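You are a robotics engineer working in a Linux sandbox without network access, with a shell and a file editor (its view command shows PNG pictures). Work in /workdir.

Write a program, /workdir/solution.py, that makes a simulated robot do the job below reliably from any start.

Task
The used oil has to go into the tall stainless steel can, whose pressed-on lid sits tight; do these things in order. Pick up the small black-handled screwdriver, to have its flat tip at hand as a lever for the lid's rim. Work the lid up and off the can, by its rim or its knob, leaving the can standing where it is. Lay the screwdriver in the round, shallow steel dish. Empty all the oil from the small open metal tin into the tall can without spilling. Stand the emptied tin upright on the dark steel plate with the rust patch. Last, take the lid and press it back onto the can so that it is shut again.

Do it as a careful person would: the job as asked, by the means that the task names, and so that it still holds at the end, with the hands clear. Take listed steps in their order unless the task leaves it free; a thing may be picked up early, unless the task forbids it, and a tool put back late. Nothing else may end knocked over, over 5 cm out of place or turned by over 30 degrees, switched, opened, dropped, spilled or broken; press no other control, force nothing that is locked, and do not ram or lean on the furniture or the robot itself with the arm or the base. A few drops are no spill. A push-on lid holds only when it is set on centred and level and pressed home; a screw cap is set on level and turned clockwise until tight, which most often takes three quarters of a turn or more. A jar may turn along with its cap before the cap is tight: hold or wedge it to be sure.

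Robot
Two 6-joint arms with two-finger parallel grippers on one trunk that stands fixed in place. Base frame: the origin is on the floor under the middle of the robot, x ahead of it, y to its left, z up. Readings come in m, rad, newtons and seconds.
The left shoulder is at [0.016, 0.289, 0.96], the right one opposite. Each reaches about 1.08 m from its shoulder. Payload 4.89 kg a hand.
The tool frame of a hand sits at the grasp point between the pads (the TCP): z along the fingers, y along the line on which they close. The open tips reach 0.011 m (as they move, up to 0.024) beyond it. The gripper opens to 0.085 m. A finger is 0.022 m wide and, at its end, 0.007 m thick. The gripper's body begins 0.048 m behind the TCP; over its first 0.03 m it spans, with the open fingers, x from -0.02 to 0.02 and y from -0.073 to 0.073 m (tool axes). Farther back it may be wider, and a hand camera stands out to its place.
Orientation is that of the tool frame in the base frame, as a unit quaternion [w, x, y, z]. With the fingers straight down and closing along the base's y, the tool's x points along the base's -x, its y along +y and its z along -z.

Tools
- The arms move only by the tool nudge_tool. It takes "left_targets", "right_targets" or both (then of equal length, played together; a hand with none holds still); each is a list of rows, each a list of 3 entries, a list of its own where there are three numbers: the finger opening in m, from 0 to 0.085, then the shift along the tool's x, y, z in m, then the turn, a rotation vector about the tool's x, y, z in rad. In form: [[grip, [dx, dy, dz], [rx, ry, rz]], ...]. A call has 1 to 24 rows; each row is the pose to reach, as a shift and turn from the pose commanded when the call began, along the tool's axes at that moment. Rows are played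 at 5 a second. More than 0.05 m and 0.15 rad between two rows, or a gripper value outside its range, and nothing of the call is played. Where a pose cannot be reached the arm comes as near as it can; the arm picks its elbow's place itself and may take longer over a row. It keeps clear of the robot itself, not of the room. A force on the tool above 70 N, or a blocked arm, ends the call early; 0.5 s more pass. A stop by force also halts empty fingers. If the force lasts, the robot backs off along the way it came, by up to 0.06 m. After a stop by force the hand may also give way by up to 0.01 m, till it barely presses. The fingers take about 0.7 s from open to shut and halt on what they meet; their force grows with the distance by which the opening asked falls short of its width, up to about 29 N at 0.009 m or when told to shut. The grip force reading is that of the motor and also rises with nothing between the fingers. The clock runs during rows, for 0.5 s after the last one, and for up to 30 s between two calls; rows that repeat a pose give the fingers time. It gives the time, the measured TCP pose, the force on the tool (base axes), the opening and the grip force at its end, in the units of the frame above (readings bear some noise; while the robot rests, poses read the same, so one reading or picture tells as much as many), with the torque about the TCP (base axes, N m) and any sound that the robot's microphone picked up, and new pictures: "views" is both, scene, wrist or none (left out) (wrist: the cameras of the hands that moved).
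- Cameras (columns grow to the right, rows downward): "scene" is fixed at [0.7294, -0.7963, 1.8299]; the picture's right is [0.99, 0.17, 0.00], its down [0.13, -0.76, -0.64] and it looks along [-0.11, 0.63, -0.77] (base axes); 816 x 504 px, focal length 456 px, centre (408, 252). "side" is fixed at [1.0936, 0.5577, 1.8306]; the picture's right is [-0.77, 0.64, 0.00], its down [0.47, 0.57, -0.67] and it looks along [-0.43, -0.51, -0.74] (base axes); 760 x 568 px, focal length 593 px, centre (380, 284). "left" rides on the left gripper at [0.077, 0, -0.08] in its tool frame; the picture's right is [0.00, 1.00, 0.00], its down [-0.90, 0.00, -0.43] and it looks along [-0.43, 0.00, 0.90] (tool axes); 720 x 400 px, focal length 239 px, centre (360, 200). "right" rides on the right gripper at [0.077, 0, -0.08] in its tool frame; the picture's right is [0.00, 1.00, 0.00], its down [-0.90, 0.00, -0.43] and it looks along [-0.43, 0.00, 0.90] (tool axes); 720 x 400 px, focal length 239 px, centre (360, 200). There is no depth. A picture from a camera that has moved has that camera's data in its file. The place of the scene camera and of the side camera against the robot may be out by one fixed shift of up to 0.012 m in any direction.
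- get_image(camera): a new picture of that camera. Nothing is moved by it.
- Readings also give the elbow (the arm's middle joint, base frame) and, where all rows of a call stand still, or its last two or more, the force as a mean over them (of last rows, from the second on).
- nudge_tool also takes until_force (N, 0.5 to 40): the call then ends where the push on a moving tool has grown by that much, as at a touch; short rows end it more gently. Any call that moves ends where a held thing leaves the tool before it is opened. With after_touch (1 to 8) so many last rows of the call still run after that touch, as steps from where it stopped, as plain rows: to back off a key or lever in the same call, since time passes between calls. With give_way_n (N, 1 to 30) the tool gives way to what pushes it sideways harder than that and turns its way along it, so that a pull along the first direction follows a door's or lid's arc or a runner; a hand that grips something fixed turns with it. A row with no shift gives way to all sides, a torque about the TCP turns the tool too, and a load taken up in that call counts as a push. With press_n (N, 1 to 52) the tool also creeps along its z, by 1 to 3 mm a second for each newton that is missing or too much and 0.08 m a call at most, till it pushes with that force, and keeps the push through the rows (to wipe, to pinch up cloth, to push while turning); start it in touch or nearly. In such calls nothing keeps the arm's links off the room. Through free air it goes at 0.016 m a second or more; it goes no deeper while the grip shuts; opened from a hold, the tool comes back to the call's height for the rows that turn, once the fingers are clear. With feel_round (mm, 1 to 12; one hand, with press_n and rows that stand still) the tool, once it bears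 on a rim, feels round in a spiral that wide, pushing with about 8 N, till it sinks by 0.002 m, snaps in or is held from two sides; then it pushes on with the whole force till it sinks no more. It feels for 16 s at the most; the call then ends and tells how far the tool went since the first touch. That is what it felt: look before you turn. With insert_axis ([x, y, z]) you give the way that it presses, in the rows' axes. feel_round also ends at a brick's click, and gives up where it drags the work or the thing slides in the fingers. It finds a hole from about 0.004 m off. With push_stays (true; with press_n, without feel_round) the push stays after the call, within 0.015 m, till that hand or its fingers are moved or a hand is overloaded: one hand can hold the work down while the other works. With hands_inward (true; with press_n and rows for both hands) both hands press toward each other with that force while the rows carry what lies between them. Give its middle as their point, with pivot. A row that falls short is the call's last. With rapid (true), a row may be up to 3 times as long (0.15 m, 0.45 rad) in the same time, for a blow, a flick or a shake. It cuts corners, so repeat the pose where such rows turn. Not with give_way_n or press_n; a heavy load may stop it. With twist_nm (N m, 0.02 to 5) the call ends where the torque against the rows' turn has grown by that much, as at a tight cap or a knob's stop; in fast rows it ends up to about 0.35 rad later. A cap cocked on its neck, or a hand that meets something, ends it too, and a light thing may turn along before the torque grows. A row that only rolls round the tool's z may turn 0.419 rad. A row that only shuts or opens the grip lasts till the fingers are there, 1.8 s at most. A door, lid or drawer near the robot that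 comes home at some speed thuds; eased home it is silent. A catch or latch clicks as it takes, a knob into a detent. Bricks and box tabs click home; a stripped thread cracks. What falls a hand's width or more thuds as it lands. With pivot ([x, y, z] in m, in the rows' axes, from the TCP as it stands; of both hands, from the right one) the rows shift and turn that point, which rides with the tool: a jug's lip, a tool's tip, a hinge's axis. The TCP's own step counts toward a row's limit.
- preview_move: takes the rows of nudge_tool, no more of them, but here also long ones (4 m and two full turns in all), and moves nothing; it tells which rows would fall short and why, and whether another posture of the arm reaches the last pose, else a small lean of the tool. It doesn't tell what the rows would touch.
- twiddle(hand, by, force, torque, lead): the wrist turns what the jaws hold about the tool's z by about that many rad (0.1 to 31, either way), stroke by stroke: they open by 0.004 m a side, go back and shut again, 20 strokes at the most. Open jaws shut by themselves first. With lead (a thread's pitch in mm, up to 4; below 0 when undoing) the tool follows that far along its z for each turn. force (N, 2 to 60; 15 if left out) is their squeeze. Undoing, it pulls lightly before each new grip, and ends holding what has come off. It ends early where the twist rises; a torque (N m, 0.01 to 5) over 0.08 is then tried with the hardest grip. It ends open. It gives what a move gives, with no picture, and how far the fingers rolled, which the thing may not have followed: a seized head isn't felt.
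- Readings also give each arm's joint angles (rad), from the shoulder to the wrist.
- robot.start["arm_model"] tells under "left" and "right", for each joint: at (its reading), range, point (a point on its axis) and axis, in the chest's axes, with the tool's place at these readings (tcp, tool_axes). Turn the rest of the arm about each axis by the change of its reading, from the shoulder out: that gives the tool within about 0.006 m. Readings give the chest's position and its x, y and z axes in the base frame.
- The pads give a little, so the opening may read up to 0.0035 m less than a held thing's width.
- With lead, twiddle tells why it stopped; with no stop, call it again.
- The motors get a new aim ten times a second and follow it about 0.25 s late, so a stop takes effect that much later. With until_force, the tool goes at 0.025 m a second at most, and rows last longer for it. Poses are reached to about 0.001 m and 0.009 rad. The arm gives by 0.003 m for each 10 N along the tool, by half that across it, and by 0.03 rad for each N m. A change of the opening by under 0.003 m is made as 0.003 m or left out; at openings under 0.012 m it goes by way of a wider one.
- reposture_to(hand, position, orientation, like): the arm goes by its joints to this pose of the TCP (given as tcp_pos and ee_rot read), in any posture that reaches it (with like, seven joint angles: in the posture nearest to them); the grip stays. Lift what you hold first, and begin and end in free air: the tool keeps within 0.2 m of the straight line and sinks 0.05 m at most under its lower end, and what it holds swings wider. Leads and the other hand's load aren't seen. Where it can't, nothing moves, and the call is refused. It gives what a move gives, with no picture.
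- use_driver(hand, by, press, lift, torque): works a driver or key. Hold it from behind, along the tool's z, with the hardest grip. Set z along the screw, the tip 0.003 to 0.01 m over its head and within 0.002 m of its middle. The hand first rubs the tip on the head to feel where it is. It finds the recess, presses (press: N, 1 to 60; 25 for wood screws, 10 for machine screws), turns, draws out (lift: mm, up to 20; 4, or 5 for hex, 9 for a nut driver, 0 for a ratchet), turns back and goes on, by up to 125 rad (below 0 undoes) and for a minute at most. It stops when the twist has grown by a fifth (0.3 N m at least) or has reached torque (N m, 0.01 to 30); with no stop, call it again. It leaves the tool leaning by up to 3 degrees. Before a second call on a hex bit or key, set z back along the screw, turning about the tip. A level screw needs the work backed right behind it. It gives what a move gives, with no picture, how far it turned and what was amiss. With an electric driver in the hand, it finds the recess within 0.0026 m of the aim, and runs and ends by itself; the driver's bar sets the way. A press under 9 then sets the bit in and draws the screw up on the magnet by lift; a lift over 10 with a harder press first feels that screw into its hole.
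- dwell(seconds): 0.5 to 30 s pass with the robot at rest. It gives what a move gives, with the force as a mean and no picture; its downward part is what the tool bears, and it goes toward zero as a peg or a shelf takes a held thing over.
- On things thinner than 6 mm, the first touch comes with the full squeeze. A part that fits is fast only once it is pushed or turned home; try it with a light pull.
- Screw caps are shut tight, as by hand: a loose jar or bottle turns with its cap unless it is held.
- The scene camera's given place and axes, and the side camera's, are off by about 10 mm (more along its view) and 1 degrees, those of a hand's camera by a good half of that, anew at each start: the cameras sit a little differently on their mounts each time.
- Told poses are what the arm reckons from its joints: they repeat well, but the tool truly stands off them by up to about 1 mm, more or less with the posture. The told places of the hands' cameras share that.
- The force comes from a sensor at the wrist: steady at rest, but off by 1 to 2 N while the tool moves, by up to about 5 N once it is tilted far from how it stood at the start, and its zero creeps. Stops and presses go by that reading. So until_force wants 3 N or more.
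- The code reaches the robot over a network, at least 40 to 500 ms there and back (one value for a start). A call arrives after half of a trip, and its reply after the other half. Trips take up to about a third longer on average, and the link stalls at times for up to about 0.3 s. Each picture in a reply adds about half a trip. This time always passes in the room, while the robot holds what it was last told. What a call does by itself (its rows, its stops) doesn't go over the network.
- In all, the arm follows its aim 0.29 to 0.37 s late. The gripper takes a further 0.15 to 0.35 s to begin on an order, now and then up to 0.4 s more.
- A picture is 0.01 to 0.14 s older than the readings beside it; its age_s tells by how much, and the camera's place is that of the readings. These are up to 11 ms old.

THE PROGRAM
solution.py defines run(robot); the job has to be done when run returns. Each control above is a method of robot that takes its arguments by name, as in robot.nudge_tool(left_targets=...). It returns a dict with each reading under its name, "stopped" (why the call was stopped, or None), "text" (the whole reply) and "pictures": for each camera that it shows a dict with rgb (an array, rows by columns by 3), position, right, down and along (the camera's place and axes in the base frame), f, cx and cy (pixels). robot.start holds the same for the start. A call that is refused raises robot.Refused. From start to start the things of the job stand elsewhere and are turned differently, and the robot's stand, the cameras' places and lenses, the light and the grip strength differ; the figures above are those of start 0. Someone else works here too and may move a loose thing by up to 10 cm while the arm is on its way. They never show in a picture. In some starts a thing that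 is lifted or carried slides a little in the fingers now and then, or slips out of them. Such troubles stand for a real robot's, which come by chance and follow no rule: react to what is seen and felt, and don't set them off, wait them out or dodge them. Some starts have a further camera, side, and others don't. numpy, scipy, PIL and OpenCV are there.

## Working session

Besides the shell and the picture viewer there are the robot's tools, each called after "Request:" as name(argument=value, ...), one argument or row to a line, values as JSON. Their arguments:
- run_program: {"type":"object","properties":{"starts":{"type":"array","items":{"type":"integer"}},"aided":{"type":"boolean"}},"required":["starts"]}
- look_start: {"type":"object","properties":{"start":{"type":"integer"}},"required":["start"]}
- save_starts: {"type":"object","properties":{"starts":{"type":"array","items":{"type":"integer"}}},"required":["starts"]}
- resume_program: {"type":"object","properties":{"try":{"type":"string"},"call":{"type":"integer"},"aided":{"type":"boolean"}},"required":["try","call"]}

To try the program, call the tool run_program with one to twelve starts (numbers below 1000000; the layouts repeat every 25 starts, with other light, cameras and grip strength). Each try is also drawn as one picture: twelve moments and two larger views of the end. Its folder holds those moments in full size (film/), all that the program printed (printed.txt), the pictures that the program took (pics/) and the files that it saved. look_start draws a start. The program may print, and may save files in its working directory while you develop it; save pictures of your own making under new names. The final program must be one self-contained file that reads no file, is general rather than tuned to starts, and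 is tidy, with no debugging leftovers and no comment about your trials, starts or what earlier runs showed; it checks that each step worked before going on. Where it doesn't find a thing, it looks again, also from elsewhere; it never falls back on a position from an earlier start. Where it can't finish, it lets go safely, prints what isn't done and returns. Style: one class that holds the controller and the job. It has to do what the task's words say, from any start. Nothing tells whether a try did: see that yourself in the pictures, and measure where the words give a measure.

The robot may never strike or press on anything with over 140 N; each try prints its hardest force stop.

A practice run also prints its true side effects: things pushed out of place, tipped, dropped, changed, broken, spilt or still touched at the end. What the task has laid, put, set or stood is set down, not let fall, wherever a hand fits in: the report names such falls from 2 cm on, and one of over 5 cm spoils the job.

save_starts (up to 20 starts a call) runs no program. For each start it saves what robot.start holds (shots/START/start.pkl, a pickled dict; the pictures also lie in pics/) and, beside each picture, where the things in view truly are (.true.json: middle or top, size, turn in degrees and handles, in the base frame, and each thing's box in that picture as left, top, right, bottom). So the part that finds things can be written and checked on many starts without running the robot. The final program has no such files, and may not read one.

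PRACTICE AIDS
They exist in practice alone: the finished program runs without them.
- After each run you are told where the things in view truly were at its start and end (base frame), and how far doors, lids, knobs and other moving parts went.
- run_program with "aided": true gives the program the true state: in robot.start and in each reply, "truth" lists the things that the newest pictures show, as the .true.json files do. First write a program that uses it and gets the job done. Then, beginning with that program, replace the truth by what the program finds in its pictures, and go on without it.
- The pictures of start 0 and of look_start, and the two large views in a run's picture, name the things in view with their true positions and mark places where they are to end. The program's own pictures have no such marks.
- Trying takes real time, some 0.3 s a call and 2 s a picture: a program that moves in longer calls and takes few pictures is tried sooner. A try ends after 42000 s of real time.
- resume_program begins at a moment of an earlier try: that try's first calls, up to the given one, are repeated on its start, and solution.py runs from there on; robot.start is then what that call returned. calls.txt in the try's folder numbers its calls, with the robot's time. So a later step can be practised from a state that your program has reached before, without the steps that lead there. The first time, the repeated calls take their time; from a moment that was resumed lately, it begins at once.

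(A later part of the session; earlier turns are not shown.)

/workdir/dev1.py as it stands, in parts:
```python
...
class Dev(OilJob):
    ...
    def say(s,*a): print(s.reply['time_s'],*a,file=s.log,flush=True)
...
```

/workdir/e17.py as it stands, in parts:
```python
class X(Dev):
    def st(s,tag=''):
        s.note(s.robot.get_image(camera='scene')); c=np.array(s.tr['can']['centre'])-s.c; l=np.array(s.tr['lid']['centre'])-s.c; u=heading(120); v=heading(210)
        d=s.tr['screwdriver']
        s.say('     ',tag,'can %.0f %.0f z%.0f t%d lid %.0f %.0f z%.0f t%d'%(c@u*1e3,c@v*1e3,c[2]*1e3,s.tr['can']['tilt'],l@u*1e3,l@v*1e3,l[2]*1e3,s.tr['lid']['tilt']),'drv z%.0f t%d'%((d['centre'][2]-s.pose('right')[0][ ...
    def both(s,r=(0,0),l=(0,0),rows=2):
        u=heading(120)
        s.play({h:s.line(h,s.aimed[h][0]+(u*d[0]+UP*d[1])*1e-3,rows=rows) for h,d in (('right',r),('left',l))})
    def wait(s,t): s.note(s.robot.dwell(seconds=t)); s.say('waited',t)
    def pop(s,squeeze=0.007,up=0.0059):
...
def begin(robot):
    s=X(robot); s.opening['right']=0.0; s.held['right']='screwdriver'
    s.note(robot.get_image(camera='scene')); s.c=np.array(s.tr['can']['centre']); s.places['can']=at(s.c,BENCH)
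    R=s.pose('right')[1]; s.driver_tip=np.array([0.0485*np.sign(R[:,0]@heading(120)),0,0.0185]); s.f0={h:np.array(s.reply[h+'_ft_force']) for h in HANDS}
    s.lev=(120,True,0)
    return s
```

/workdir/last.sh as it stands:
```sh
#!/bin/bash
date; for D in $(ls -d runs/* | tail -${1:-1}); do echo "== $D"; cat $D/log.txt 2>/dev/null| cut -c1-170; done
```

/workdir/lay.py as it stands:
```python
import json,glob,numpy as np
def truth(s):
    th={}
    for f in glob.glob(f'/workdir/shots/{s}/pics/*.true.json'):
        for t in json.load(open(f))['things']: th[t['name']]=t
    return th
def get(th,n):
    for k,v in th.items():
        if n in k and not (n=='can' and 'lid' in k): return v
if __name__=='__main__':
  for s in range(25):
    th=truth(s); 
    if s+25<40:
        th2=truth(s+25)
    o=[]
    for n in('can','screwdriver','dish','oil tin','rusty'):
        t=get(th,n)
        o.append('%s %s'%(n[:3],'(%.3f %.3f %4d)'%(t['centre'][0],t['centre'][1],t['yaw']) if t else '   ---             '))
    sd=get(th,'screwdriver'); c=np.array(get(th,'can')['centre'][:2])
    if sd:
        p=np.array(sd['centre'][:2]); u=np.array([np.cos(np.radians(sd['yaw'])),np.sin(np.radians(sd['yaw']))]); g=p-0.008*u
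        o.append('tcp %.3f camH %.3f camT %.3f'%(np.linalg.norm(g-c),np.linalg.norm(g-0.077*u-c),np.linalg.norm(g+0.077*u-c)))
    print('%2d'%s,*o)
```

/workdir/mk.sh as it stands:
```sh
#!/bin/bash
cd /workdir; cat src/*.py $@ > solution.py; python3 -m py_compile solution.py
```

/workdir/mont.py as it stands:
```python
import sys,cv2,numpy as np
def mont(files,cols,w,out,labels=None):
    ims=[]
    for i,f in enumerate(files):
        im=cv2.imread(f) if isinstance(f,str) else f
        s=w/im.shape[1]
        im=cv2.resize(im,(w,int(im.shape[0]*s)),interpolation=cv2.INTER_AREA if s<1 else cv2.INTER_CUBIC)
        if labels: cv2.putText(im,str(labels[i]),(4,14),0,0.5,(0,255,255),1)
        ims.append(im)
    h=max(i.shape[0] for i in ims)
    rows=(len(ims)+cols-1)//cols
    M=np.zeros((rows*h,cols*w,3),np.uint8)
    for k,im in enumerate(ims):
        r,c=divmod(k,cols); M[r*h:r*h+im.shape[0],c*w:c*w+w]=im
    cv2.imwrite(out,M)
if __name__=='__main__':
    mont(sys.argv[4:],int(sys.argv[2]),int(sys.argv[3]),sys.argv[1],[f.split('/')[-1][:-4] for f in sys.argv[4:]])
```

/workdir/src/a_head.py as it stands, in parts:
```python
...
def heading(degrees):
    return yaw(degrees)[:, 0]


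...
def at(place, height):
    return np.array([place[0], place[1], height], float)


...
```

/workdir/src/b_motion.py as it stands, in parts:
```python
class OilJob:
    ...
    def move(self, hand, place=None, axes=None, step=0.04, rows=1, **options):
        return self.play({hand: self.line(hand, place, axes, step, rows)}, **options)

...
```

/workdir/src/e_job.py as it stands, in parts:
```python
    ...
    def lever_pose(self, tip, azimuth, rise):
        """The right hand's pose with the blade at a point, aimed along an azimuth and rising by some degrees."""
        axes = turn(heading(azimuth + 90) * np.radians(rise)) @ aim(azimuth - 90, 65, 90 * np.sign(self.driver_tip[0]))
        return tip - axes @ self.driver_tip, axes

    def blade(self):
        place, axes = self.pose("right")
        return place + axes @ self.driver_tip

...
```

```bash
cd /workdir && for s in 7 14 2 15 16 17 18 19 21; do echo "== $s"; grep -A9 "lever 1.* 1$" runs/035_start$s/log.txt | cut -d' ' -f2- | cut -c1-125 | sed 's/  */ /g' | head -9; done
```

```text
== 7
lever 120 1.041 1
r u -59.4 v -0.0 z 1035.6 e 0.0 0.0 F -1.1 -0.4 -0.2 | l u 48.2 v -0.4 z 1033.2 e 0.0 0.0 F 0.1 -0.5 0.4 | gap 1
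r u -59.2 v -0.8 z 1041.7 e 0.2 -0.7 F 0.5 -0.1 -3.0 | l u 48.4 v -0.5 z 1033.3 e 0.2 0.1 F -0.1 -0.3 0.2 | gap 1
r u -59.6 v -1.2 z 1041.7 e -6.8 -0.4 F -17.7 -0.7 -3.5 | l u 47.5 v -1.0 z 1032.8 e 6.2 2.8 F 18.1 1.7 5.5 | gap 1
 ['heard: pop']
r u -59.5 v -0.9 z 1041.4 e -6.8 -0.6 F -17.5 -0.9 -3.6 | l u 47.3 v -1.1 z 1032.7 e 6.1 2.7 F 17.5 1.2 5.5 | gap 1
r u -58.7 v -0.3 z 1047.5 e 0.4 -0.0 F -1.8 0.0 -1.6 | l u 48.5 v -1.0 z 1031.7 e 0.2 -0.3 F 0.7 0.4 0.1 | gap 1
r u -59.3 v -0.3 z 1052.3 e -0.1 -0.2 F -0.8 0.1 -0.9 | l u 48.3 v -1.0 z 1031.6 e -0.1 -0.4 F -0.1 0.1 0.0 | gap 1
r u -59.4 v -0.3 z 1035.5 e -0.1 0.3 F -0.1 0.1 0.6 | l u 48.4 v -1.0 z 1031.7 e 0.1 -0.3 F 0.0 0.1 0.3 | gap 1
== 14
lever 120 1.0414 1
r u -59.3 v -0.4 z 1036.2 e 0.0 0.0 F -0.8 -0.7 -0.2 | l u 48.2 v 0.1 z 1031.6 e 0.0 0.0 F 0.2 -0.0 -0.1 | gap 1
r u -59.3 v -0.6 z 1041.7 e 0.1 -1.1 F 0.5 0.1 -3.5 | l u 48.1 v 0.1 z 1031.8 e -0.0 0.2 F -0.3 0.3 -0.6 | gap 1
r u -60.2 v -1.3 z 1041.7 e -7.5 -0.9 F -15.3 -1.5 -3.6 | l u 46.6 v -0.7 z 1031.3 e 5.5 1.3 F 15.5 2.6 2.8 | gap 1
r u -60.3 v -1.3 z 1041.7 e -7.6 -0.8 F -15.4 -1.5 -3.9 | l u 46.6 v -0.8 z 1031.3 e 5.4 1.3 F 15.2 2.4 2.7 | gap 1
 ['heard: pop']
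r u -60.3 v -0.9 z 1041.5 e -7.5 -0.8 F -15.5 -1.9 -3.0 | l u 46.5 v -0.6 z 1031.2 e 5.3 1.2 F 15.1 2.7 2.7 | gap 1
r u -60.1 v -0.3 z 1047.3 e -0.2 -0.6 F -0.9 0.3 -0.6 | l u 47.2 v -0.6 z 1031.2 e -0.3 -0.8 F -0.8 0.2 -0.7 | gap 1
r u -59.9 v 0.5 z 1051.7 e -0.0 -1.0 F -1.0 -0.5 -1.8 | l u 47.4 v -0.7 z 1031.5 e -0.1 -0.5 F -0.8 0.1 -0.3 | gap 1
== 2
lever 120 1.0417 1
r u -60.6 v -0.0 z 1036.5 e 0.0 0.0 F -0.5 0.3 0.1 | l u 48.6 v 0.0 z 1032.6 e 0.0 0.0 F 1.4 -0.9 0.1 | gap 1
r u -60.6 v 0.0 z 1041.8 e 0.0 -1.0 F 0.3 0.6 -3.7 | l u 48.5 v -0.0 z 1032.6 e -0.1 0.0 F 1.0 -0.9 0.3 | gap 1
r u -62.0 v -0.8 z 1041.9 e -8.0 -0.6 F -16.0 -0.5 -4.1 | l u 46.7 v -0.5 z 1032.3 e 5.1 2.3 F 17.3 1.2 4.5 | gap 1
 ['heard: pop']
r u -61.4 v -1.0 z 1042.1 e -7.4 -0.6 F -16.6 -0.4 -3.0 | l u 46.7 v -0.6 z 1032.3 e 5.0 2.3 F 16.4 1.5 5.1 | gap 1
r u -61.3 v 0.0 z 1048.1 e -0.3 -0.0 F -1.5 0.2 -1.3 | l u 47.3 v -0.6 z 1031.7 e -0.4 -0.3 F 1.0 -0.6 -0.3 | gap 1
r u -61.5 v -0.1 z 1052.9 e -0.5 -0.2 F -1.2 0.3 -1.3 | l u 47.2 v -0.7 z 1032.1 e -0.5 0.1 F 0.7 -1.0 0.1 | gap 1
r u -61.4 v -0.1 z 1035.1 e 0.1 -0.5 F -0.4 0.3 0.8 | l u 47.4 v -0.7 z 1032.1 e -0.2 0.1 F 1.2 -0.8 -0.1 | gap 1
== 15
lever 120 1.0414 1
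r u -60.1 v 0.2 z 1035.8 e 0.0 0.0 F 0.0 0.2 0.3 | l u 47.5 v -1.3 z 1032.1 e 0.0 0.0 F 1.4 -0.5 -0.6 | gap 1
r u -60.4 v -0.3 z 1041.9 e -0.2 -0.8 F 1.0 0.1 -3.4 | l u 47.3 v -1.3 z 1032.1 e -0.1 0.0 F 0.1 -0.5 0.1 | gap 1
r u -61.2 v -0.3 z 1042.2 e -7.8 -0.2 F -17.3 -1.0 -3.6 | l u 45.6 v -2.1 z 1032.0 e 5.2 2.0 F 18.4 0.8 2.6 | gap 1
r u -60.7 v -0.7 z 1042.5 e -7.1 0.2 F -18.5 -0.6 -2.2 | l u 46.0 v -2.3 z 1032.1 e 5.5 2.1 F 19.2 0.5 2.3 | gap 1
 ['heard: pop']
r u -60.7 v -0.8 z 1042.3 e -7.2 -0.2 F -16.8 0.1 -3.2 | l u 46.1 v -2.1 z 1032.1 e 5.6 2.1 F 18.0 -0.1 2.5 | gap 1
r u -60.1 v -0.3 z 1047.4 e 0.2 -0.3 F -1.1 -0.9 -1.4 | l u 46.7 v -1.9 z 1032.1 e -0.4 0.1 F 0.6 0.1 -0.2 | gap 1
r u -60.3 v -0.0 z 1052.7 e 0.0 0.0 F -0.5 -0.1 -0.4 | l u 46.8 v -2.1 z 1032.3 e -0.3 0.3 F -0.1 -0.3 0.0 | gap 1
== 16
lever 120 1.0414 1
r u -60.0 v -0.2 z 1035.9 e 0.0 0.0 F -0.8 -0.1 -0.4 | l u 48.9 v -0.9 z 1031.6 e 0.0 0.0 F 0.6 -0.2 0.0 | gap 1
r u -60.2 v -0.5 z 1041.4 e -0.2 -1.2 F 0.1 0.0 -3.2 | l u 49.0 v -1.0 z 1031.6 e 0.1 0.0 F 0.4 -0.0 0.0 | gap 1
r u -60.9 v -0.8 z 1042.1 e -7.5 -0.3 F -17.4 -0.3 -3.0 | l u 47.5 v -1.5 z 1031.7 e 5.6 1.7 F 18.0 0.1 1.1 | gap 1
 ['heard: pop']
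r u -60.8 v -0.7 z 1041.7 e -7.4 -1.0 F -16.1 -0.1 -3.3 | l u 47.2 v -1.5 z 1031.7 e 5.3 1.7 F 16.6 0.1 1.4 | gap 1
r u -61.2 v 0.2 z 1047.8 e -0.8 -0.0 F -1.1 -0.1 -1.0 | l u 47.5 v -1.4 z 1032.0 e -0.7 0.0 F -0.1 -0.4 -0.1 | gap 1
r u -60.7 v 0.3 z 1052.3 e -0.3 -0.6 F -0.8 0.5 -1.1 | l u 47.8 v -1.3 z 1032.0 e -0.5 0.0 F -0.0 0.1 -0.2 | gap 1
r u -60.9 v 0.4 z 1035.5 e -0.2 0.0 F 0.2 -0.4 0.3 | l u 48.0 v -1.3 z 1032.1 e -0.2 0.1 F 0.1 -0.2 0.1 | gap 1
== 17
lever 120 1.0406 1
r u -59.8 v 0.7 z 1034.9 e 0.0 0.0 F -1.6 -0.5 -0.6 | l u 48.8 v -0.7 z 1033.1 e 0.0 0.0 F 1.1 -0.5 1.3 | gap 1
r u -59.8 v 0.1 z 1040.9 e 0.2 -0.9 F -1.2 0.3 -3.3 | l u 48.7 v -0.9 z 1032.0 e -0.1 -1.1 F 0.3 -0.4 2.0 | gap 1
r u -60.6 v -0.3 z 1040.7 e -7.4 -0.8 F -18.0 0.6 -3.9 | l u 47.6 v -1.0 z 1031.8 e 5.8 1.8 F 17.6 -0.6 4.3 | gap 1
 ['heard: pop']
r u -60.4 v -0.2 z 1041.1 e -7.1 -0.5 F -18.1 -0.0 -2.8 | l u 47.7 v -1.0 z 1031.8 e 5.9 1.8 F 17.4 -0.6 3.9 | gap 1
r u -60.2 v 0.4 z 1047.0 e -0.2 -0.1 F -1.6 -0.2 -1.2 | l u 48.4 v -0.5 z 1031.0 e -0.3 -1.0 F -0.2 -1.0 1.4 | gap 1
r u -59.8 v 0.2 z 1051.8 e 0.2 -0.3 F -1.5 -0.2 -1.9 | l u 48.6 v -0.6 z 1031.1 e -0.1 -0.9 F -0.4 -1.1 1.5 | gap 1
r u -59.8 v -0.7 z 1034.5 e 0.1 0.1 F -1.7 0.2 0.5 | l u 48.8 v -0.5 z 1031.1 e 0.1 -0.9 F -0.2 -1.0 1.4 | gap 1
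== 18
lever 120 1.041 1
r u -59.2 v -0.1 z 1035.7 e 0.0 0.0 F -0.3 0.1 1.0 | l u 49.1 v 0.0 z 1032.4 e 0.0 0.0 F 1.2 0.2 -0.2 | gap 1
r u -59.3 v -0.6 z 1041.3 e -0.1 -0.9 F 0.4 -0.3 -2.5 | l u 49.1 v -0.2 z 1032.4 e -0.0 0.0 F 0.7 0.2 0.2 | gap 1
r u -59.9 v -1.0 z 1041.5 e -7.3 -0.4 F -16.3 0.5 -2.1 | l u 48.1 v -0.9 z 1032.2 e 6.0 2.2 F 17.5 1.1 2.9 | gap 1
 ['heard: pop']
r u -60.1 v -1.0 z 1041.5 e -7.5 -0.7 F -14.9 0.8 -1.6 | l u 47.7 v -0.9 z 1032.2 e 5.6 2.2 F 16.3 1.1 2.6 | gap 1
r u -60.2 v 0.0 z 1047.7 e -0.4 0.2 F -0.6 0.5 -0.3 | l u 48.4 v -0.6 z 1032.2 e -0.4 0.2 F 0.3 0.2 -1.1 | gap 1
r u -59.7 v -0.0 z 1052.1 e 0.1 -0.2 F -1.4 -0.0 -0.5 | l u 48.7 v -0.7 z 1032.3 e -0.0 0.3 F 1.1 0.5 -0.8 | gap 1
r u -59.7 v -0.6 z 1034.4 e 0.0 -0.4 F 0.4 0.8 0.8 | l u 48.3 v -0.5 z 1032.2 e -0.4 0.2 F 0.7 0.4 -1.0 | gap 1
== 19
lever 120 1.0409 1
r u -60.7 v 0.3 z 1035.2 e 0.0 0.0 F 0.3 -0.3 0.0 | l u 49.0 v -0.6 z 1032.2 e 0.0 0.0 F 1.6 -0.5 0.1 | gap 1
r u -60.4 v -0.2 z 1041.0 e 0.2 -1.0 F 0.8 0.1 -3.1 | l u 49.0 v -0.6 z 1032.0 e 0.0 -0.2 F 1.3 -0.4 -0.3 | gap 1
r u -61.2 v -0.7 z 1041.2 e -7.1 -0.6 F -17.4 -1.3 -3.8 | l u 48.2 v -0.6 z 1031.9 e 6.2 1.9 F 19.4 1.4 3.3 | gap 1
r u -61.1 v -0.5 z 1041.2 e -7.0 -0.4 F -16.7 -0.7 -4.0 | l u 47.9 v -0.7 z 1031.9 e 5.9 1.9 F 19.0 1.3 3.2 | gap 1
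 ['heard: pop']
r u -61.6 v -0.7 z 1041.2 e -7.5 -0.4 F -16.2 -1.1 -3.1 | l u 47.5 v -0.7 z 1031.9 e 5.6 1.9 F 17.8 1.3 3.4 | gap 1
r u -61.0 v -0.5 z 1047.2 e 0.2 0.0 F -0.8 0.1 -1.0 | l u 48.4 v -0.4 z 1032.0 e -0.1 0.0 F 0.6 -0.2 0.0 | gap 1
r u -61.5 v -0.5 z 1051.4 e -0.3 -0.8 F -0.4 -0.0 -1.0 | l u 48.3 v -0.4 z 1032.0 e -0.2 0.0 F 0.2 0.2 0.3 | gap 1
== 21
lever 120 1.0421 1
r u -60.5 v 0.1 z 1036.7 e 0.0 0.0 F -0.5 -0.1 -1.0 | l u 50.6 v 0.3 z 1032.7 e 0.0 0.0 F 0.1 -0.6 1.2 | gap 1
r u -60.4 v -0.1 z 1042.1 e -0.0 -1.4 F 0.3 0.1 -3.9 | l u 50.7 v 0.2 z 1032.7 e 0.1 0.0 F -0.3 -0.7 0.6 | gap 1
r u -61.5 v -0.9 z 1042.6 e -7.7 -0.6 F -15.2 -1.6 -4.6 | l u 48.9 v -0.7 z 1032.8 e 5.4 2.8 F 15.7 2.2 2.8 | gap 1
r u -61.4 v -1.1 z 1042.3 e -7.7 -1.0 F -14.8 -0.7 -4.4 | l u 48.8 v -0.8 z 1032.8 e 5.2 2.8 F 14.6 1.7 2.9 | gap 1
 ['heard: pop']
r u -61.2 v -1.0 z 1042.5 e -7.4 -0.8 F -15.1 -1.7 -2.5 | l u 48.9 v -0.8 z 1032.8 e 5.3 2.8 F 14.1 2.0 2.4 | gap 1
r u -61.4 v 0.3 z 1048.0 e -0.6 -0.6 F -1.2 0.1 -1.3 | l u 50.2 v -1.4 z 1032.8 e 0.3 0.8 F -0.3 -0.7 0.6 | gap 1
r u -61.0 v -0.0 z 1053.0 e -0.2 -0.6 F -1.3 0.5 -2.0 | l u 50.2 v -1.3 z 1032.8 e 0.3 0.8 F -0.3 -0.3 0.6 | gap 1
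```

```bash
cd /workdir && cat > e19.py <<'E'
def run(robot):
    s=begin(robot); s.say(s.tr['can'], s.tr['lid'])
    s.pop(0.007,0.0072); s.st('popped')
    s.wait(3); s.st()
    for i in range(4):
        s.both((0,2),(0,0)); s.st('lift')
    for i in range(5):
        s.both((-1.4,0),(1.2,0.4)); s.st('rel')
    s.wait(2)
    s.both((0,-15),(0,0),6); s.st('down'); s.wait(2)
E
./mk.sh dev1.py e17.py e19.py
```

```text
(no output)
```

Request:
resume_program(
  try="035_start23",
  call=46,
  aided=true,
)

```text
start 23: the program ran to its end; ended at 125 s after 29 calls; force stops 0; side effects: rag can is still touched; small driver is still touched; picture: runs/036_start23/film.png
truly, at the start (base frame, m): small screwdriver middle [0.634, -0.241, 0.886], turned -31.0 degrees; stainless rag can middle [0.791, -0.005, 0.971], turned 83.0 degrees; steel parts dish middle [0.808, -0.503, 0.901], turned 132.0 degrees; open oil tin middle [0.642, 0.067, 0.901], turned -153.0 degrees; rusty steel plate middle [0.739, 0.32, 0.885], turned -160.0 degrees; rag can lid middle [0.791, -0.005, 1.064], turned 83.0 degrees
truly, at the end (base frame, m): small screwdriver middle [0.843, -0.093, 1.035], turned 120.0 degrees; stainless rag can middle [0.794, -0.008, 0.971], turned 85.0 degrees; steel parts dish middle [0.808, -0.503, 0.901], turned 132.0 degrees; open oil tin middle [0.642, 0.067, 0.901], turned -153.0 degrees; rusty steel plate middle [0.739, 0.32, 0.885], turned -160.0 degrees; rag can lid middle [0.794, -0.008, 1.065], turned 84.0 degrees; rough steel block middle [0.93, -0.06, 0.895], turned -90.0 degrees; coarse buffing disc middle [0.945, -0.225, 0.885], turned -90.0 degrees; medium buffing disc middle [0.922, -0.335, 0.885], turned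 -90.0 degrees; tarnished copper bar middle [1.045, -0.238, 0.888], turned -33.0 degrees; bright steel plate middle [0.925, 0.275, 0.886], turned -101.0 degrees; plastic rinsing cup middle [1.105, 0.02, 0.918], turned -90.0 degrees; tarnished brass block middle [1.045, -0.315, 0.89], turned -128.0 degrees; fine buffing disc middle [0.972, -0.375, 0.885], turned -90.0 degrees; oil brush middle [1.055, 0.2, 0.886], turned -107.0 degrees; safety goggles middle [1.225, -0.28, 0.917], turned -114.0 degrees
truly, parts that move: vice jaw slides from -36 (shut) to 70 (open) mm: -0.4 at the start, -0.4 to -0.4 on the way, -0.4 at the end
```

```bash
cd /workdir && ./last.sh | sed 's/  */ /g'
```

```text
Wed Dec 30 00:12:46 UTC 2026
== runs/036_start23
93.2 {'name': 'stainless rag can', 'centre': [0.793, -0.007, 0.971], 'size': [0.117, 0.117, 0.182], 'yaw': 85.0, 'tilt': 0, 'foot_top_z': [0.88, 1.062]} {'name': 'rag can
95.1 r u -56.9 v -0.5 z 1041.6 e -0.4 -0.5 F 0.9 -0.1 -3.3 | l u 51.2 v -0.3 z 1031.9 e -0.1 0.0 F -0.7 -0.2 -0.3 | gap 12.8
96.7 r u -58.2 v -0.6 z 1041.7 e -8.2 -0.1 F -17.4 -1.7 -3.1 | l u 49.6 v -0.7 z 1031.8 e 5.3 1.9 F 17.9 1.2 0.1 | gap 12.8
96.7 ['heard: pop']
98.1 r u -57.6 v -0.9 z 1041.9 e -7.6 0.3 F -18.1 -1.8 -3.0 | l u 49.8 v -0.8 z 1031.8 e 5.5 1.9 F 17.7 1.5 0.3 | gap 12.8
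98.1 popped can -3 -1 z1 t1 lid -1 -0 z94 t1 drv z-8 t65
102.2 waited 3
102.2 can -3 -1 z1 t1 lid -1 -0 z94 t1 drv z-8 t65
103.8 r u -57.5 v -1.3 z 1043.9 e -7.5 0.2 F -16.7 -0.6 -3.9 | l u 49.6 v -1.1 z 1032.0 e 5.3 2.1 F 16.9 0.4 0.7 | gap 12.8
103.8 lift can -4 -1 z2 t2 lid -1 -1 z95 t2 drv z-8 t65
105.4 r u -57.2 v -0.9 z 1045.7 e -7.2 -0.0 F -16.8 -0.0 -3.9 | l u 49.9 v -1.0 z 1032.2 e 5.6 2.3 F 17.2 -0.2 2.1 | gap 12.8
105.4 lift can -4 -1 z2 t2 lid -1 -1 z96 t3 drv z-7 t65
107.0 r u -57.1 v -1.0 z 1047.4 e -7.1 -0.3 F -15.5 -0.7 -3.9 | l u 49.9 v -1.0 z 1032.3 e 5.6 2.4 F 16.5 0.3 3.0 | gap 12.8
107.0 lift can -5 -1 z3 t3 lid 0 -1 z96 t4 drv z-7 t65
108.6 r u -56.9 v -0.7 z 1049.3 e -6.9 -0.4 F -15.5 -1.1 -3.8 | l u 50.0 v -1.0 z 1032.3 e 5.7 2.4 F 16.5 0.3 2.9 | gap 12.8
108.6 lift can -6 -1 z4 t4 lid 1 -1 z97 t5 drv z-7 t65
110.2 r u -56.8 v -0.9 z 1049.7 e -5.5 -0.1 F -11.3 -0.3 -3.9 | l u 50.2 v -1.0 z 1032.3 e 4.7 2.0 F 12.5 -0.0 2.6 | gap 12.8
110.2 rel can -6 -1 z4 t4 lid 1 -1 z97 t5 drv z-7 t65
111.7 r u -56.9 v -0.6 z 1049.8 e -4.3 -0.1 F -8.2 -0.1 -3.6 | l u 50.0 v -0.7 z 1032.4 e 3.4 1.7 F 9.0 -1.3 1.0 | gap 12.8
111.7 rel can -6 -1 z4 t4 lid 0 -1 z98 t4 drv z-7 t65
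113.3 r u -57.2 v -0.8 z 1050.3 e -3.3 0.4 F -5.2 0.7 -2.8 | l u 50.1 v -0.5 z 1032.3 e 2.3 1.2 F 5.4 -1.4 1.1 | gap 12.8
113.3 rel can -6 -1 z4 t4 lid 1 -1 z99 t5 drv z-8 t65
114.9 r u -57.6 v -0.7 z 1050.7 e -2.3 0.6 F -2.9 0.2 -2.3 | l u 49.8 v -0.7 z 1032.2 e 0.7 0.7 F 2.0 -0.7 0.7 | gap 12.8
114.9 rel can -6 -1 z4 t4 lid 1 -1 z99 t5 drv z-7 t65
116.5 r u -57.7 v -0.4 z 1050.6 e -1.2 0.3 F -1.3 0.0 -0.8 | l u 49.9 v -0.3 z 1032.4 e -0.4 0.5 F -0.3 -0.7 -0.2 | gap 12.8
116.5 rel can -6 -1 z4 t4 lid 0 0 z98 t5 drv z-8 t65
119.6 waited 2
121.7 r u -57.4 v -0.7 z 1034.9 e -0.8 -0.4 F -2.2 -0.9 0.3 | l u 50.5 v -0.3 z 1032.5 e 0.2 0.6 F 0.9 -0.6 -1.0 | gap 12.8
121.7 down can -1 -0 z0 t0 lid -1 -0 z94 t0 drv z-7 t65
124.8 waited 2
```

```bash
cd /workdir && cat > e19.py <<'E'
def run(robot):
    s=begin(robot); s.lid_fast=False; s.st('popped'); az=120; u=heading(az)
    V=VARIANT
    tip=s.blade()
    if 'R' in V:
        s.move('right',*s.lever_pose(tip,az,11),rows=4); s.st('rot')
    if 'L' in V: s.both((0,4),(0,0)); s.st('lift')
    s.both((-7,0 if 'L' in V else 5),(6.7,1.8),20 if 'S' in V else 6); s.st('rel')
    s.both((0,5),(0,0),3); s.st('up')
    s.move('right',*s.lever_pose(at(s.blade(),1.035),az,-5),rows=8); s.st('down'); s.wait(1)
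E
echo "VARIANT='R'" > v.py; ./mk.sh dev1.py e17.py v.py e19.py
```

```text
(no output)
```

Request:
resume_program(
  try="035_start23",
  call=50,
  aided=true,
)

```text
start 23: the program ran to its end; ended at 110 s after 11 calls; force stops 0; side effects: rag can is still touched; small driver is still touched; picture: runs/037_start23/film.png
truly, at the start (base frame, m): small screwdriver middle [0.634, -0.241, 0.886], turned -31.0 degrees; stainless rag can middle [0.791, -0.005, 0.971], turned 83.0 degrees; steel parts dish middle [0.808, -0.503, 0.901], turned 132.0 degrees; open oil tin middle [0.642, 0.067, 0.901], turned -153.0 degrees; rusty steel plate middle [0.739, 0.32, 0.885], turned -160.0 degrees; rag can lid middle [0.791, -0.005, 1.064], turned 83.0 degrees
truly, at the end (base frame, m): small screwdriver middle [0.842, -0.089, 1.034], turned 120.0 degrees; stainless rag can middle [0.792, -0.005, 0.971], turned 84.0 degrees; steel parts dish middle [0.808, -0.503, 0.901], turned 132.0 degrees; open oil tin middle [0.642, 0.067, 0.901], turned -153.0 degrees; rusty steel plate middle [0.739, 0.32, 0.885], turned -160.0 degrees; rag can lid middle [0.792, -0.005, 1.065], turned 85.0 degrees; rough steel block middle [0.93, -0.06, 0.895], turned -90.0 degrees; coarse buffing disc middle [0.945, -0.225, 0.885], turned -90.0 degrees; medium buffing disc middle [0.922, -0.335, 0.885], turned -90.0 degrees; tarnished copper bar middle [1.045, -0.238, 0.888], turned -33.0 degrees; bright steel plate middle [0.925, 0.275, 0.886], turned -101.0 degrees; plastic rinsing cup middle [1.105, 0.02, 0.918], turned -90.0 degrees; tarnished brass block middle [1.045, -0.315, 0.89], turned -128.0 degrees; fine buffing disc middle [0.972, -0.375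, 0.885], turned -90.0 degrees; oil brush middle [1.055, 0.2, 0.886], turned -107.0 degrees; safety goggles middle [1.225, -0.28, 0.917], turned -114.0 degrees
```

```bash
cd /workdir && ./last.sh | sed 's/  */ /g'; echo "VARIANT=''" > v.py; ./mk.sh dev1.py e17.py v.py e19.py
```

```text
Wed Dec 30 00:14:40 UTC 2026
== runs/037_start23
98.9 popped can 0 0 z0 t1 lid 1 0 z93 t1 drv z-7 t65
101.3 r u -55.0 v -0.3 z 1041.9 e -0.1 0.6 F -1.4 0.4 0.4 | l u 52.6 v -0.1 z 1031.8 e 0.1 0.0 F 0.2 -0.2 -0.6 | gap 12.8
101.3 rot can 0 0 z0 t1 lid 2 -0 z93 t2 drv z-8 t66
103.7 r u -54.7 v 0.2 z 1047.8 e 6.7 0.9 F 15.8 1.0 1.4 | l u 54.0 v 0.9 z 1032.0 e -5.2 -1.6 F -17.3 -1.1 -1.3 | gap 12.8
103.7 rel can -1 1 z1 t2 lid 3 1 z96 t4 drv z-8 t66
105.5 r u -54.1 v 0.1 z 1051.5 e 7.3 -0.4 F 16.3 1.4 1.0 | l u 54.1 v 0.7 z 1032.2 e -5.1 -1.4 F -17.3 -1.4 -1.2 | gap 12.8
105.5 up can -1 1 z1 t2 lid 5 1 z98 t6 drv z-8 t66
108.3 r u -50.9 v 0.5 z 1038.0 e 3.1 2.6 F 5.1 1.0 6.4 | l u 56.6 v 0.4 z 1031.7 e -2.6 -1.9 F -6.8 -0.7 -3.8 | gap 12.8
108.3 down can 5 1 z-1 t0 lid 5 1 z93 t0 drv z-7 t66
110.4 waited 1
```

Request:
resume_program(
  try="035_start23",
  call=50,
  aided=true,
)

```text
start 23: the program ran to its end; ended at 108 s after 9 calls; force stops 0; side effects: rag can is still touched; small driver is still touched; picture: runs/038_start23/film.png
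truly, at the start (base frame, m): small screwdriver middle [0.634, -0.241, 0.886], turned -31.0 degrees; stainless rag can middle [0.791, -0.005, 0.971], turned 83.0 degrees; steel parts dish middle [0.808, -0.503, 0.901], turned 132.0 degrees; open oil tin middle [0.642, 0.067, 0.901], turned -153.0 degrees; rusty steel plate middle [0.739, 0.32, 0.885], turned -160.0 degrees; rag can lid middle [0.791, -0.005, 1.064], turned 83.0 degrees
truly, at the end (base frame, m): small screwdriver middle [0.842, -0.089, 1.033], turned 120.0 degrees; stainless rag can middle [0.792, -0.005, 0.971], turned 85.0 degrees; steel parts dish middle [0.808, -0.503, 0.901], turned 132.0 degrees; open oil tin middle [0.642, 0.067, 0.901], turned -153.0 degrees; rusty steel plate middle [0.739, 0.32, 0.885], turned -160.0 degrees; rag can lid middle [0.792, -0.005, 1.064], turned 85.0 degrees; rough steel block middle [0.93, -0.06, 0.895], turned -90.0 degrees; coarse buffing disc middle [0.945, -0.225, 0.885], turned -90.0 degrees; medium buffing disc middle [0.922, -0.335, 0.885], turned -90.0 degrees; tarnished copper bar middle [1.045, -0.238, 0.888], turned -33.0 degrees; bright steel plate middle [0.925, 0.275, 0.886], turned -101.0 degrees; plastic rinsing cup middle [1.105, 0.02, 0.918], turned -90.0 degrees; tarnished brass block middle [1.045, -0.315, 0.89], turned -128.0 degrees; fine buffing disc middle [0.972, -0.375, 0.885], turned -90.0 degrees; oil brush middle [1.055, 0.2, 0.886], turned -107.0 degrees; safety goggles middle [1.225, -0.28, 0.917], turned -114.0 degrees
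```

```bash
cd /workdir && ./last.sh | sed 's/  */ /g'
```

```text
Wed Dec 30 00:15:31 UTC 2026
== runs/038_start23
98.9 popped can 0 0 z0 t1 lid 1 0 z93 t1 drv z-7 t65
98.9 ['heard: snap']
101.7 r u -53.4 v 0.5 z 1047.0 e 7.9 0.1 F 17.0 1.2 -0.7 | l u 53.8 v 0.7 z 1032.3 e -5.4 -1.3 F -17.5 -1.3 -1.1 | gap 12.8
101.7 rel can -2 0 z3 t4 lid 4 0 z96 t4 drv z-7 t65
103.5 r u -53.7 v 0.1 z 1051.0 e 7.6 -0.8 F 17.4 1.5 -1.6 | l u 53.7 v 0.8 z 1032.3 e -5.5 -1.3 F -17.5 -1.2 -1.2 | gap 12.8
103.5 up can -5 1 z4 t6 lid 4 -0 z97 t6 drv z-8 t65
106.2 r u -51.0 v 0.4 z 1036.6 e 2.6 1.2 F 6.1 1.6 3.8 | l u 56.7 v 0.0 z 1031.3 e -2.5 -2.3 F -7.2 0.3 -4.4 | gap 12.8
106.2 down can 5 1 z-1 t0 lid 5 1 z92 t0 drv z-7 t65
108.3 waited 1
```

```bash
cd /workdir && cat jumps.py v1.py v2.py fp.py; cut -c1-150 runs/035_start3/log.txt; python3 jumps.py 'runs/03[15]*'
```

```text
import sys,glob,re,numpy as np
for p in sys.argv[1:]:
  for d in sorted(glob.glob(p)):
    last={}; o=[]
    for l in open(d+'/log.txt'):
        m=re.match(r'(\S+) see (\d+) (\w+) \[(.*?)\]',l)
        if m:
            x=np.array(m[4].split(),float)
            if m[3] in last and np.hypot(*(x-last[m[3]])[:2])>0.015: o.append('%s %s %.0fmm'%(m[1],m[3],1e3*np.hypot(*(x-last[m[3]])[:2])))
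            last[m[3]]=x
        m=re.match(r'(\S+) took (\w+)',l)
        if m: last.pop(m[2],None)
        if 'slipped' in l and '>>>' in l: o.append(l.strip()[-40:])
    print(d,o[:4])
from off import *
ims=[];lab=[]
for a in sys.argv[2:]:
    r,n,i=a.split(':'); _,s,V,T=cal(f'runs/{r}_start{n}'); ims.append(bgr(V[int(i)]['rgb'])); lab.append(a)
mont(ims,2,int(sys.argv[1]),'v/a.png',lab)
from off import *
ims=[];lab=[]
for a in sys.argv[2:]:
    r,n,i,x,y=a.split(':'); _,s,V,T=cal(f'runs/{r}_start{n}'); v=V[int(i)]; name=sys.argv[1]; s.places=dict(v['tag'][2])
    z=v['tag'][1][2] if v['tag'][0]==name else BENCH
    p,d,sc=s.match(name,[v],np.array([float(x),float(y),z]),0.02,0.002,range(0,max(SHAPES[name][1],1),6))
    im=bgr(v['rgb'])
    for h,w,o in SHAPES[name][0]:
        q=o[0][::8]*np.exp(1j*np.radians(d))
        for u in s.project(v,p+np.c_[q.real,q.imag,0*q.real+h]): cv2.circle(im,tuple(u.round().astype(int).tolist()),1,(0,255,0),-1)
    ims.append(im); lab.append(a+' %.2f'%sc)
mont(ims,2,640,'v/a.png',lab)
from off import *
from multiprocessing import Pool
cv2.setNumThreads(1)
names=sys.argv[1].split(','); pat=sys.argv[2:]
def one(d):
    n,s,V,T=cal(d); out=[]; clue=s.clue; hole=[None]
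    def masked(name,views,points,step):
        f=clue(name,views,points,step)
        if hole[0] is None: return f
        m=np.linalg.norm(points[...,:2]-hole[0][:2],axis=2)>0.045
        return lambda spin: f(spin)*m
    s.clue=masked
    for i,v in enumerate(V):
        if not v['tag']: continue
        nm,mid,pl,held=v['tag']; s.places=dict(pl); tr=v['truth']
        for name in names:
            t=tr.get(name) or T[name]; c=np.array(t['centre'])
            if name=='screwdriver': c=c-heading(t['yaw'])*0.0165
            if name==nm and apart(c,mid)<0.12:
                hole[0]=None; p,a,sc=s.locate(name,[v],mid,0.13); out.append((name,n,i,nm,True,sc,(p-c)[:2]*1e3,p))
            feet=[mid[2]] if name==nm else [BENCH,LID_SEAT] if name=='lid' else [BENCH]
            for z in feet:
                hole[0]=c; p,a,sc=s.match(name,[v],at(mid,z),0.13,0.002,range(0,max(SHAPES[name][1],1),6)); out.append((name,n,i,nm,False,sc,(p-c)[:2]*1e3,p))
    return out
if __name__=='__main__':
    dirs=[d for p in pat for d in sorted(glob.glob(p))]
    R=sum(Pool(2).map(one,dirs),[])
    for name in names:
        r=[x for x in R if x[0]==name]
        t=sorted([x for x in r if x[4]],key=lambda x:x[5]); f=sorted([x for x in r if not x[4]],key=lambda x:-x[5])
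        e=np.array([x[6] for x in t]); w=t[np.abs(e).max(1).argmax()]
        print(name,len(t),'true low',*['%d:%d %.2f'%(x[1],x[2],x[5]) for x in t[:5]],'median %.2f'%t[len(t)//2][5],'err mean',e.mean(0).round(1),'sd',e.std(0).round(1),'max',abs(e).max(0).round(1),w[1:3])
        print('   false',*['%d:%d %s %.2f %s |'%(x[1],x[2],x[3][:3],x[5],x[7].round(2)) for x in f[:4]])
        print('   false own',*['%d:%d %.2f %s |'%(x[1],x[2],x[5],x[7].round(2)) for x in f if x[3]==name][:4])
26.2 see 9 lid [0.7105 0.0101 1.042 ] 0.0 score 0.38 err [0.5 0.1] 
26.2 see 9 tin [0.6222 0.2275 0.88  ] 0.0 score 0.57 err [1.2 0.5] 
26.2 see 9 dish [ 0.6202 -0.4956  0.88  ] 0.0 score 0.51 err [-0.8  1.4] 
26.2 see 9 plate [0.6835 0.3904 0.88  ] 27.0 score 0.40 err [0.5 0.4] 
26.2 see 9 screwdriver [ 0.5975 -0.3501  0.88  ] 39.0 score 0.55 err [0.1 0.5] -1
48.1 see 10 screwdriver [ 0.5974 -0.3499  0.88  ] 40.0 score 0.59 err [0.1 0.7] 0
50.5 pre
51.6 see 11 screwdriver [ 0.5999 -0.3484  0.88  ] -5.0 score 0.00 err [-71.2  68.6] -38
55.1     Fz right -0.3
>>> Trouble with picking up the screwdriver: the fingers missed the screwdriver.
71.2 see 12 screwdriver [ 0.6733 -0.416   0.88  ] 32.0 score 0.11 err [2.1 1. ] -1
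75.4 see 13 screwdriver [ 0.6718 -0.417   0.88  ] 212.0 score 0.35 err [ 0.6 -0.1] 179
86.4 see 14 screwdriver [ 0.6663 -0.4503  0.88  ] 317.0 score 0.07 err [ -4.9 -33.3] -76
90.7 see 15 screwdriver [ 0.6648 -0.441   0.88  ] 301.0 score 0.02 err [ -6.4 -24.1] -92
95.0 see 16 screwdriver [ 0.6903 -0.5128  0.88  ] 95.0 score 0.22 err [ 19.2 -95.8] 62
99.7 see 17 screwdriver [ 0.6708 -0.4187  0.88  ] 33.0 score 0.17 err [-0.3 -1.8] 0
>>> Trouble with picking up the screwdriver: the screwdriver is not to be seen.
132.2 see 27 screwdriver [0.8933 0.3351 0.88  ] 169.0 score 0.13 err [222.1 752.1] 136
>>> Trouble with picking up the screwdriver: there is no safe way to take the screwdriver.
>>> Trouble with picking up the screwdriver: there is no safe way to take the screwdriver.
>>> Trouble with picking up the screwdriver: there is no safe way to take the screwdriver.
>>> Not done: picking up the screwdriver, taking the lid off, laying the screwdriver in the dish, pouring the oil, standing the tin on the plate, shut
runs/031_start1 ['186.7 screwdriver 147mm']
runs/031_start10 []
runs/031_start12 ['f: the lid slipped out of the left hand.', 'e: the tin slipped out of the left hand.']
runs/031_start13 []
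runs/031_start14 []
runs/031_start2 ['196.1 screwdriver 105mm', '200.8 screwdriver 147mm', '211.1 screwdriver 118mm', '222.1 screwdriver 133mm']
runs/031_start3 ['184.8 screwdriver 120mm', '189.5 screwdriver 64mm', '199.2 screwdriver 112mm', '209.8 screwdriver 90mm']
runs/031_start4 []
runs/031_start6 []
runs/031_start7 ['259.4 lid 20mm', 'rewdriver slipped out of the right hand.', '289.6 screwdriver 117mm', '295.1 screwdriver 100mm']
runs/031_start8 []
runs/031_start9 []
runs/035_start14 []
runs/035_start15 []
runs/035_start16 ['70.7 screwdriver 86mm']
runs/035_start17 []
runs/035_start18 ['61.1 screwdriver 31mm', '84.5 screwdriver 96mm', '89.4 screwdriver 158mm']
runs/035_start19 ['rewdriver slipped out of the right hand.', '169.6 screwdriver 202mm', '174.8 screwdriver 204mm', '208.4 screwdriver 28mm']
runs/035_start2 []
runs/035_start20 ['rewdriver slipped out of the right hand.']
runs/035_start21 ['rewdriver slipped out of the right hand.', '180.9 screwdriver 171mm', '186.0 screwdriver 167mm', '191.6 screwdriver 18mm']
runs/035_start23 []
runs/035_start3 ['71.2 screwdriver 100mm', '86.4 screwdriver 34mm', '95.0 screwdriver 76mm', '99.7 screwdriver 96mm']
runs/035_start7 []
```

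```bash
cd /workdir && cat off.py; python3 v1.py 720 035:3:12 035:3:13 035:3:14 035:3:17
```

```text
"offline helpers"
import pickle,glob,numpy as np,cv2,time,types,sys
from lay import truth,get
from mont import mont
np.set_printoptions(precision=4,suppress=True,linewidth=200)
src=''.join(open(f).read() for f in sorted(glob.glob('/workdir/src/*.py')))
open('/workdir/sol_off.py','w').write(src)
from sol_off import *
KEY={'can':'can','lid':'can lid','screwdriver':'screwdriver','dish':'dish','tin':'oil tin','plate':'rusty'}
def job(n):
    r=types.SimpleNamespace(start=pickle.load(open(f'/workdir/shots/{n%25}/start.pkl','rb'))); return OilJob(r)
def load(d):
    n=int(d.split('start')[-1]); s=job(n); V=[]
    for v in pickle.load(open(d+'/views.pkl','rb')):
        pic=dict(v['pic']); pic['rgb']=cv2.imdecode(pic['rgb'],1); w=s.view(v['hand'],pic,v['pose'],v['gap']); w['truth']=v.get('truth'); w['tag']=v.get('tag'); V.append(w)
    th=truth(n%25); T={k:get(th,v) for k,v in KEY.items()}
    return n,s,V,T
DIRS=sorted(glob.glob('/workdir/runs/02[34]_start*'),key=lambda d:int(d.split('start')[-1]))
def bgr(a): return np.ascontiguousarray(np.clip(a,0,255).astype('u1')[...,::-1]) if a.ndim==3 else cv2.cvtColor(np.clip(a,0,255).astype('u1'),cv2.COLOR_GRAY2BGR)
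def cal(d):
    n,s,V,T=load(d)
    try: s.mount,s.wood=pickle.load(open(d+'/mount.pkl','rb'))
    except FileNotFoundError:
        for h in HANDS: s.calibrate([v for v in V[:10] if v['hand']==h])
        pickle.dump((s.mount,s.wood),open(d+'/mount.pkl','wb'))
    s.map_bench(V[:10])
    return n,s,V,T
```

View /workdir/v/a.png

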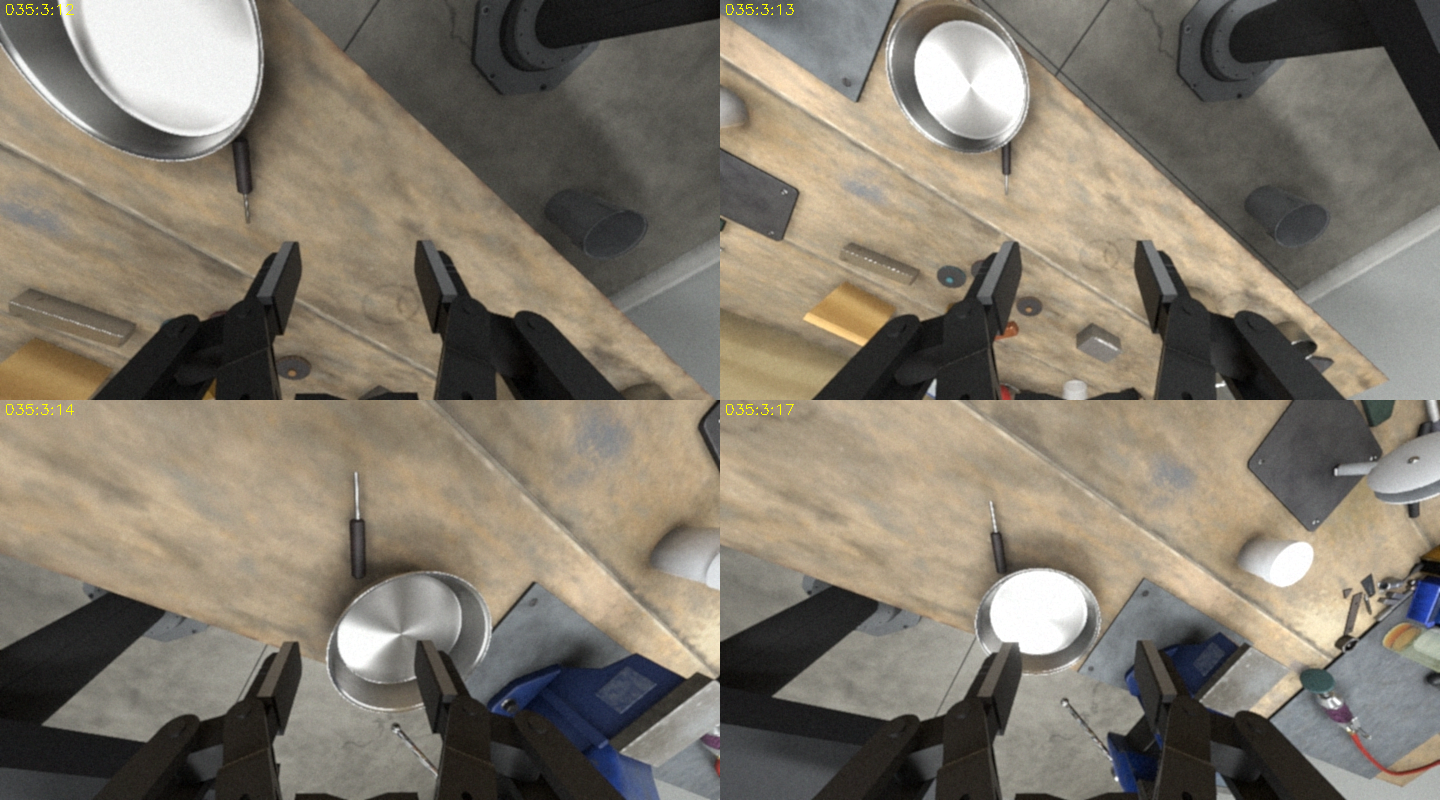

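```bash
cd /workdir && head -12 runs/031_start3/log.txt | cut -c1-130; ls runs/031_start3 runs/035_start3; sed -n 28,40p runs/035_start3/calls.txt;  echo; sed -n 28,40p runs/031_start3/calls.txt; grep -h "screwdriver" runs/0*_start16/log.txt runs/0*_start18/log.txt | grep -E "see (9|1[0-5]) " | cut -c1-120; ls -d runs/*start16 runs/*start18 runs/*start3
```

```text
28.7 see 9 lid [0.7103 0.0103 1.042 ] 0.0 score 0.38 err [0.3 0.3] 
28.7 see 9 tin [0.6223 0.2276 0.88  ] 0.0 score 0.58 err [1.3 0.6] 
28.7 see 9 dish [ 0.6196 -0.4971  0.88  ] 0.0 score 0.54 err [-1.4 -0.1] 
28.7 see 9 plate [0.6836 0.3904 0.88  ] 27.0 score 0.40 err [0.6 0.4] 
28.7 see 9 screwdriver [ 0.5971 -0.3501  0.88  ] 39.0 score 0.54 err [-0.2  0.5] -1
50.4 see 10 screwdriver [ 0.5974 -0.3499  0.88  ] 40.0 score 0.55 err [0.  0.7] 0
55.6     Fz right -0.1
57.1 took screwdriver [ 0.6041 -0.3437  0.9054] 0.0128 F0 -0.1
69.2 see 11 lid [0.7107 0.0102 1.042 ] 0.0 score 0.40 err [0.7 0.2] 
77.7 lever 120 1.0417 0.007
79.4 r u -61.0 v  0.4 z 1036.0 e  0.0  0.0 F  -1.3   0.7  -0.1 | l u  49.1 v -0.2 z 1032.6 e  0.0  0.0 F   0.8  -0.1   0.3 | gap 1
80.7 r u -61.1 v  0.4 z 1040.7 e -0.1 -0.8 F   0.5   0.6  -2.9 | l u  49.0 v -0.1 z 1032.5 e -0.1 -0.1 F   0.2  -0.0   0.1 | gap 1
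runs/031_start3:
calls.txt
film
film.png
log.txt
mount.pkl
pics
printed.txt
solution.py
views.pkl

runs/035_start3:
calls.txt
film
film.png
log.txt
mount.pkl
pics
printed.txt
solution.py
views.pkl
28 48.1 s dwell
29 48.2 s get_image
30 50.5 s nudge_tool
31 51.6 s dwell
32 51.7 s get_image
33 54.0 s nudge_tool
34 55.1 s dwell
35 56.6 s nudge_tool
36 58.1 s nudge_tool
37 62.8 s nudge_tool
38 66.6 s nudge_tool
39 70.1 s nudge_tool
40 71.2 s dwell

28 50.4 s dwell
29 50.5 s get_image
30 52.6 s nudge_tool
31 54.5 s nudge_tool
32 55.6 s dwell
33 57.1 s nudge_tool
34 58.5 s nudge_tool
35 63.9 s nudge_tool
36 68.2 s nudge_tool
37 69.2 s dwell
38 69.3 s get_image
39 72.4 s nudge_tool
40 73.7 s nudge_tool
25.7 see 9 screwdriver [ 0.6719 -0.1034  0.88  ] 40.0 score 0.56 err [0.4 0.5] -1
47.1 see 10 screwdriver [ 0.6718 -0.1032  0.88  ] 41.0 score 0.55 err [0.3 0.7] 0
50.1 see 11 screwdriver [ 0.6742 -0.1016  0.88  ] -5.0 score 0.00 err [ 73.7 -44.7] -51
70.7 see 12 screwdriver [ 0.6007 -0.0564  0.88  ] 47.0 score 0.56 err [0.1 0.5] 1
76.1 see 13 screwdriver [ 0.6021 -0.0556  0.88  ] 46.0 score 0.57 err [1.6 1.3] 0
79.3 see 14 screwdriver [ 0.6018 -0.0562  0.88  ] 45.0 score 0.09 err [1.3 0.7] -1
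32.0 see 9 screwdriver [ 0.7204 -0.2253  0.88  ] 299.0 score 0.56 err [1.7 0.4] -1
56.7 see 10 screwdriver [ 0.7197 -0.2263  0.88  ] 298.0 score 0.47 err [ 1.  -0.6] -2
61.1 see 11 screwdriver [ 0.6945 -0.2088  0.88  ] 77.0 score 0.00 err [ 65.5 -14.2] 138
84.5 see 12 screwdriver [ 0.7885 -0.1913  0.88  ] 269.0 score 0.04 err [159.5   3.3] -30
89.4 see 13 screwdriver [ 0.6301 -0.1945  0.88  ] 298.0 score 0.65 err [1.1 0. ] -1
95.0 see 14 screwdriver [ 0.6302 -0.1948  0.88  ] 297.0 score 0.47 err [ 1.2 -0.3] -2
98.7 see 15 screwdriver [ 0.63   -0.2064  0.88  ] -5.0 score 0.00 err [  1.  -11.8] 56
runs/024_start3
runs/031_start3
runs/035_start16
runs/035_start18
runs/035_start3
```

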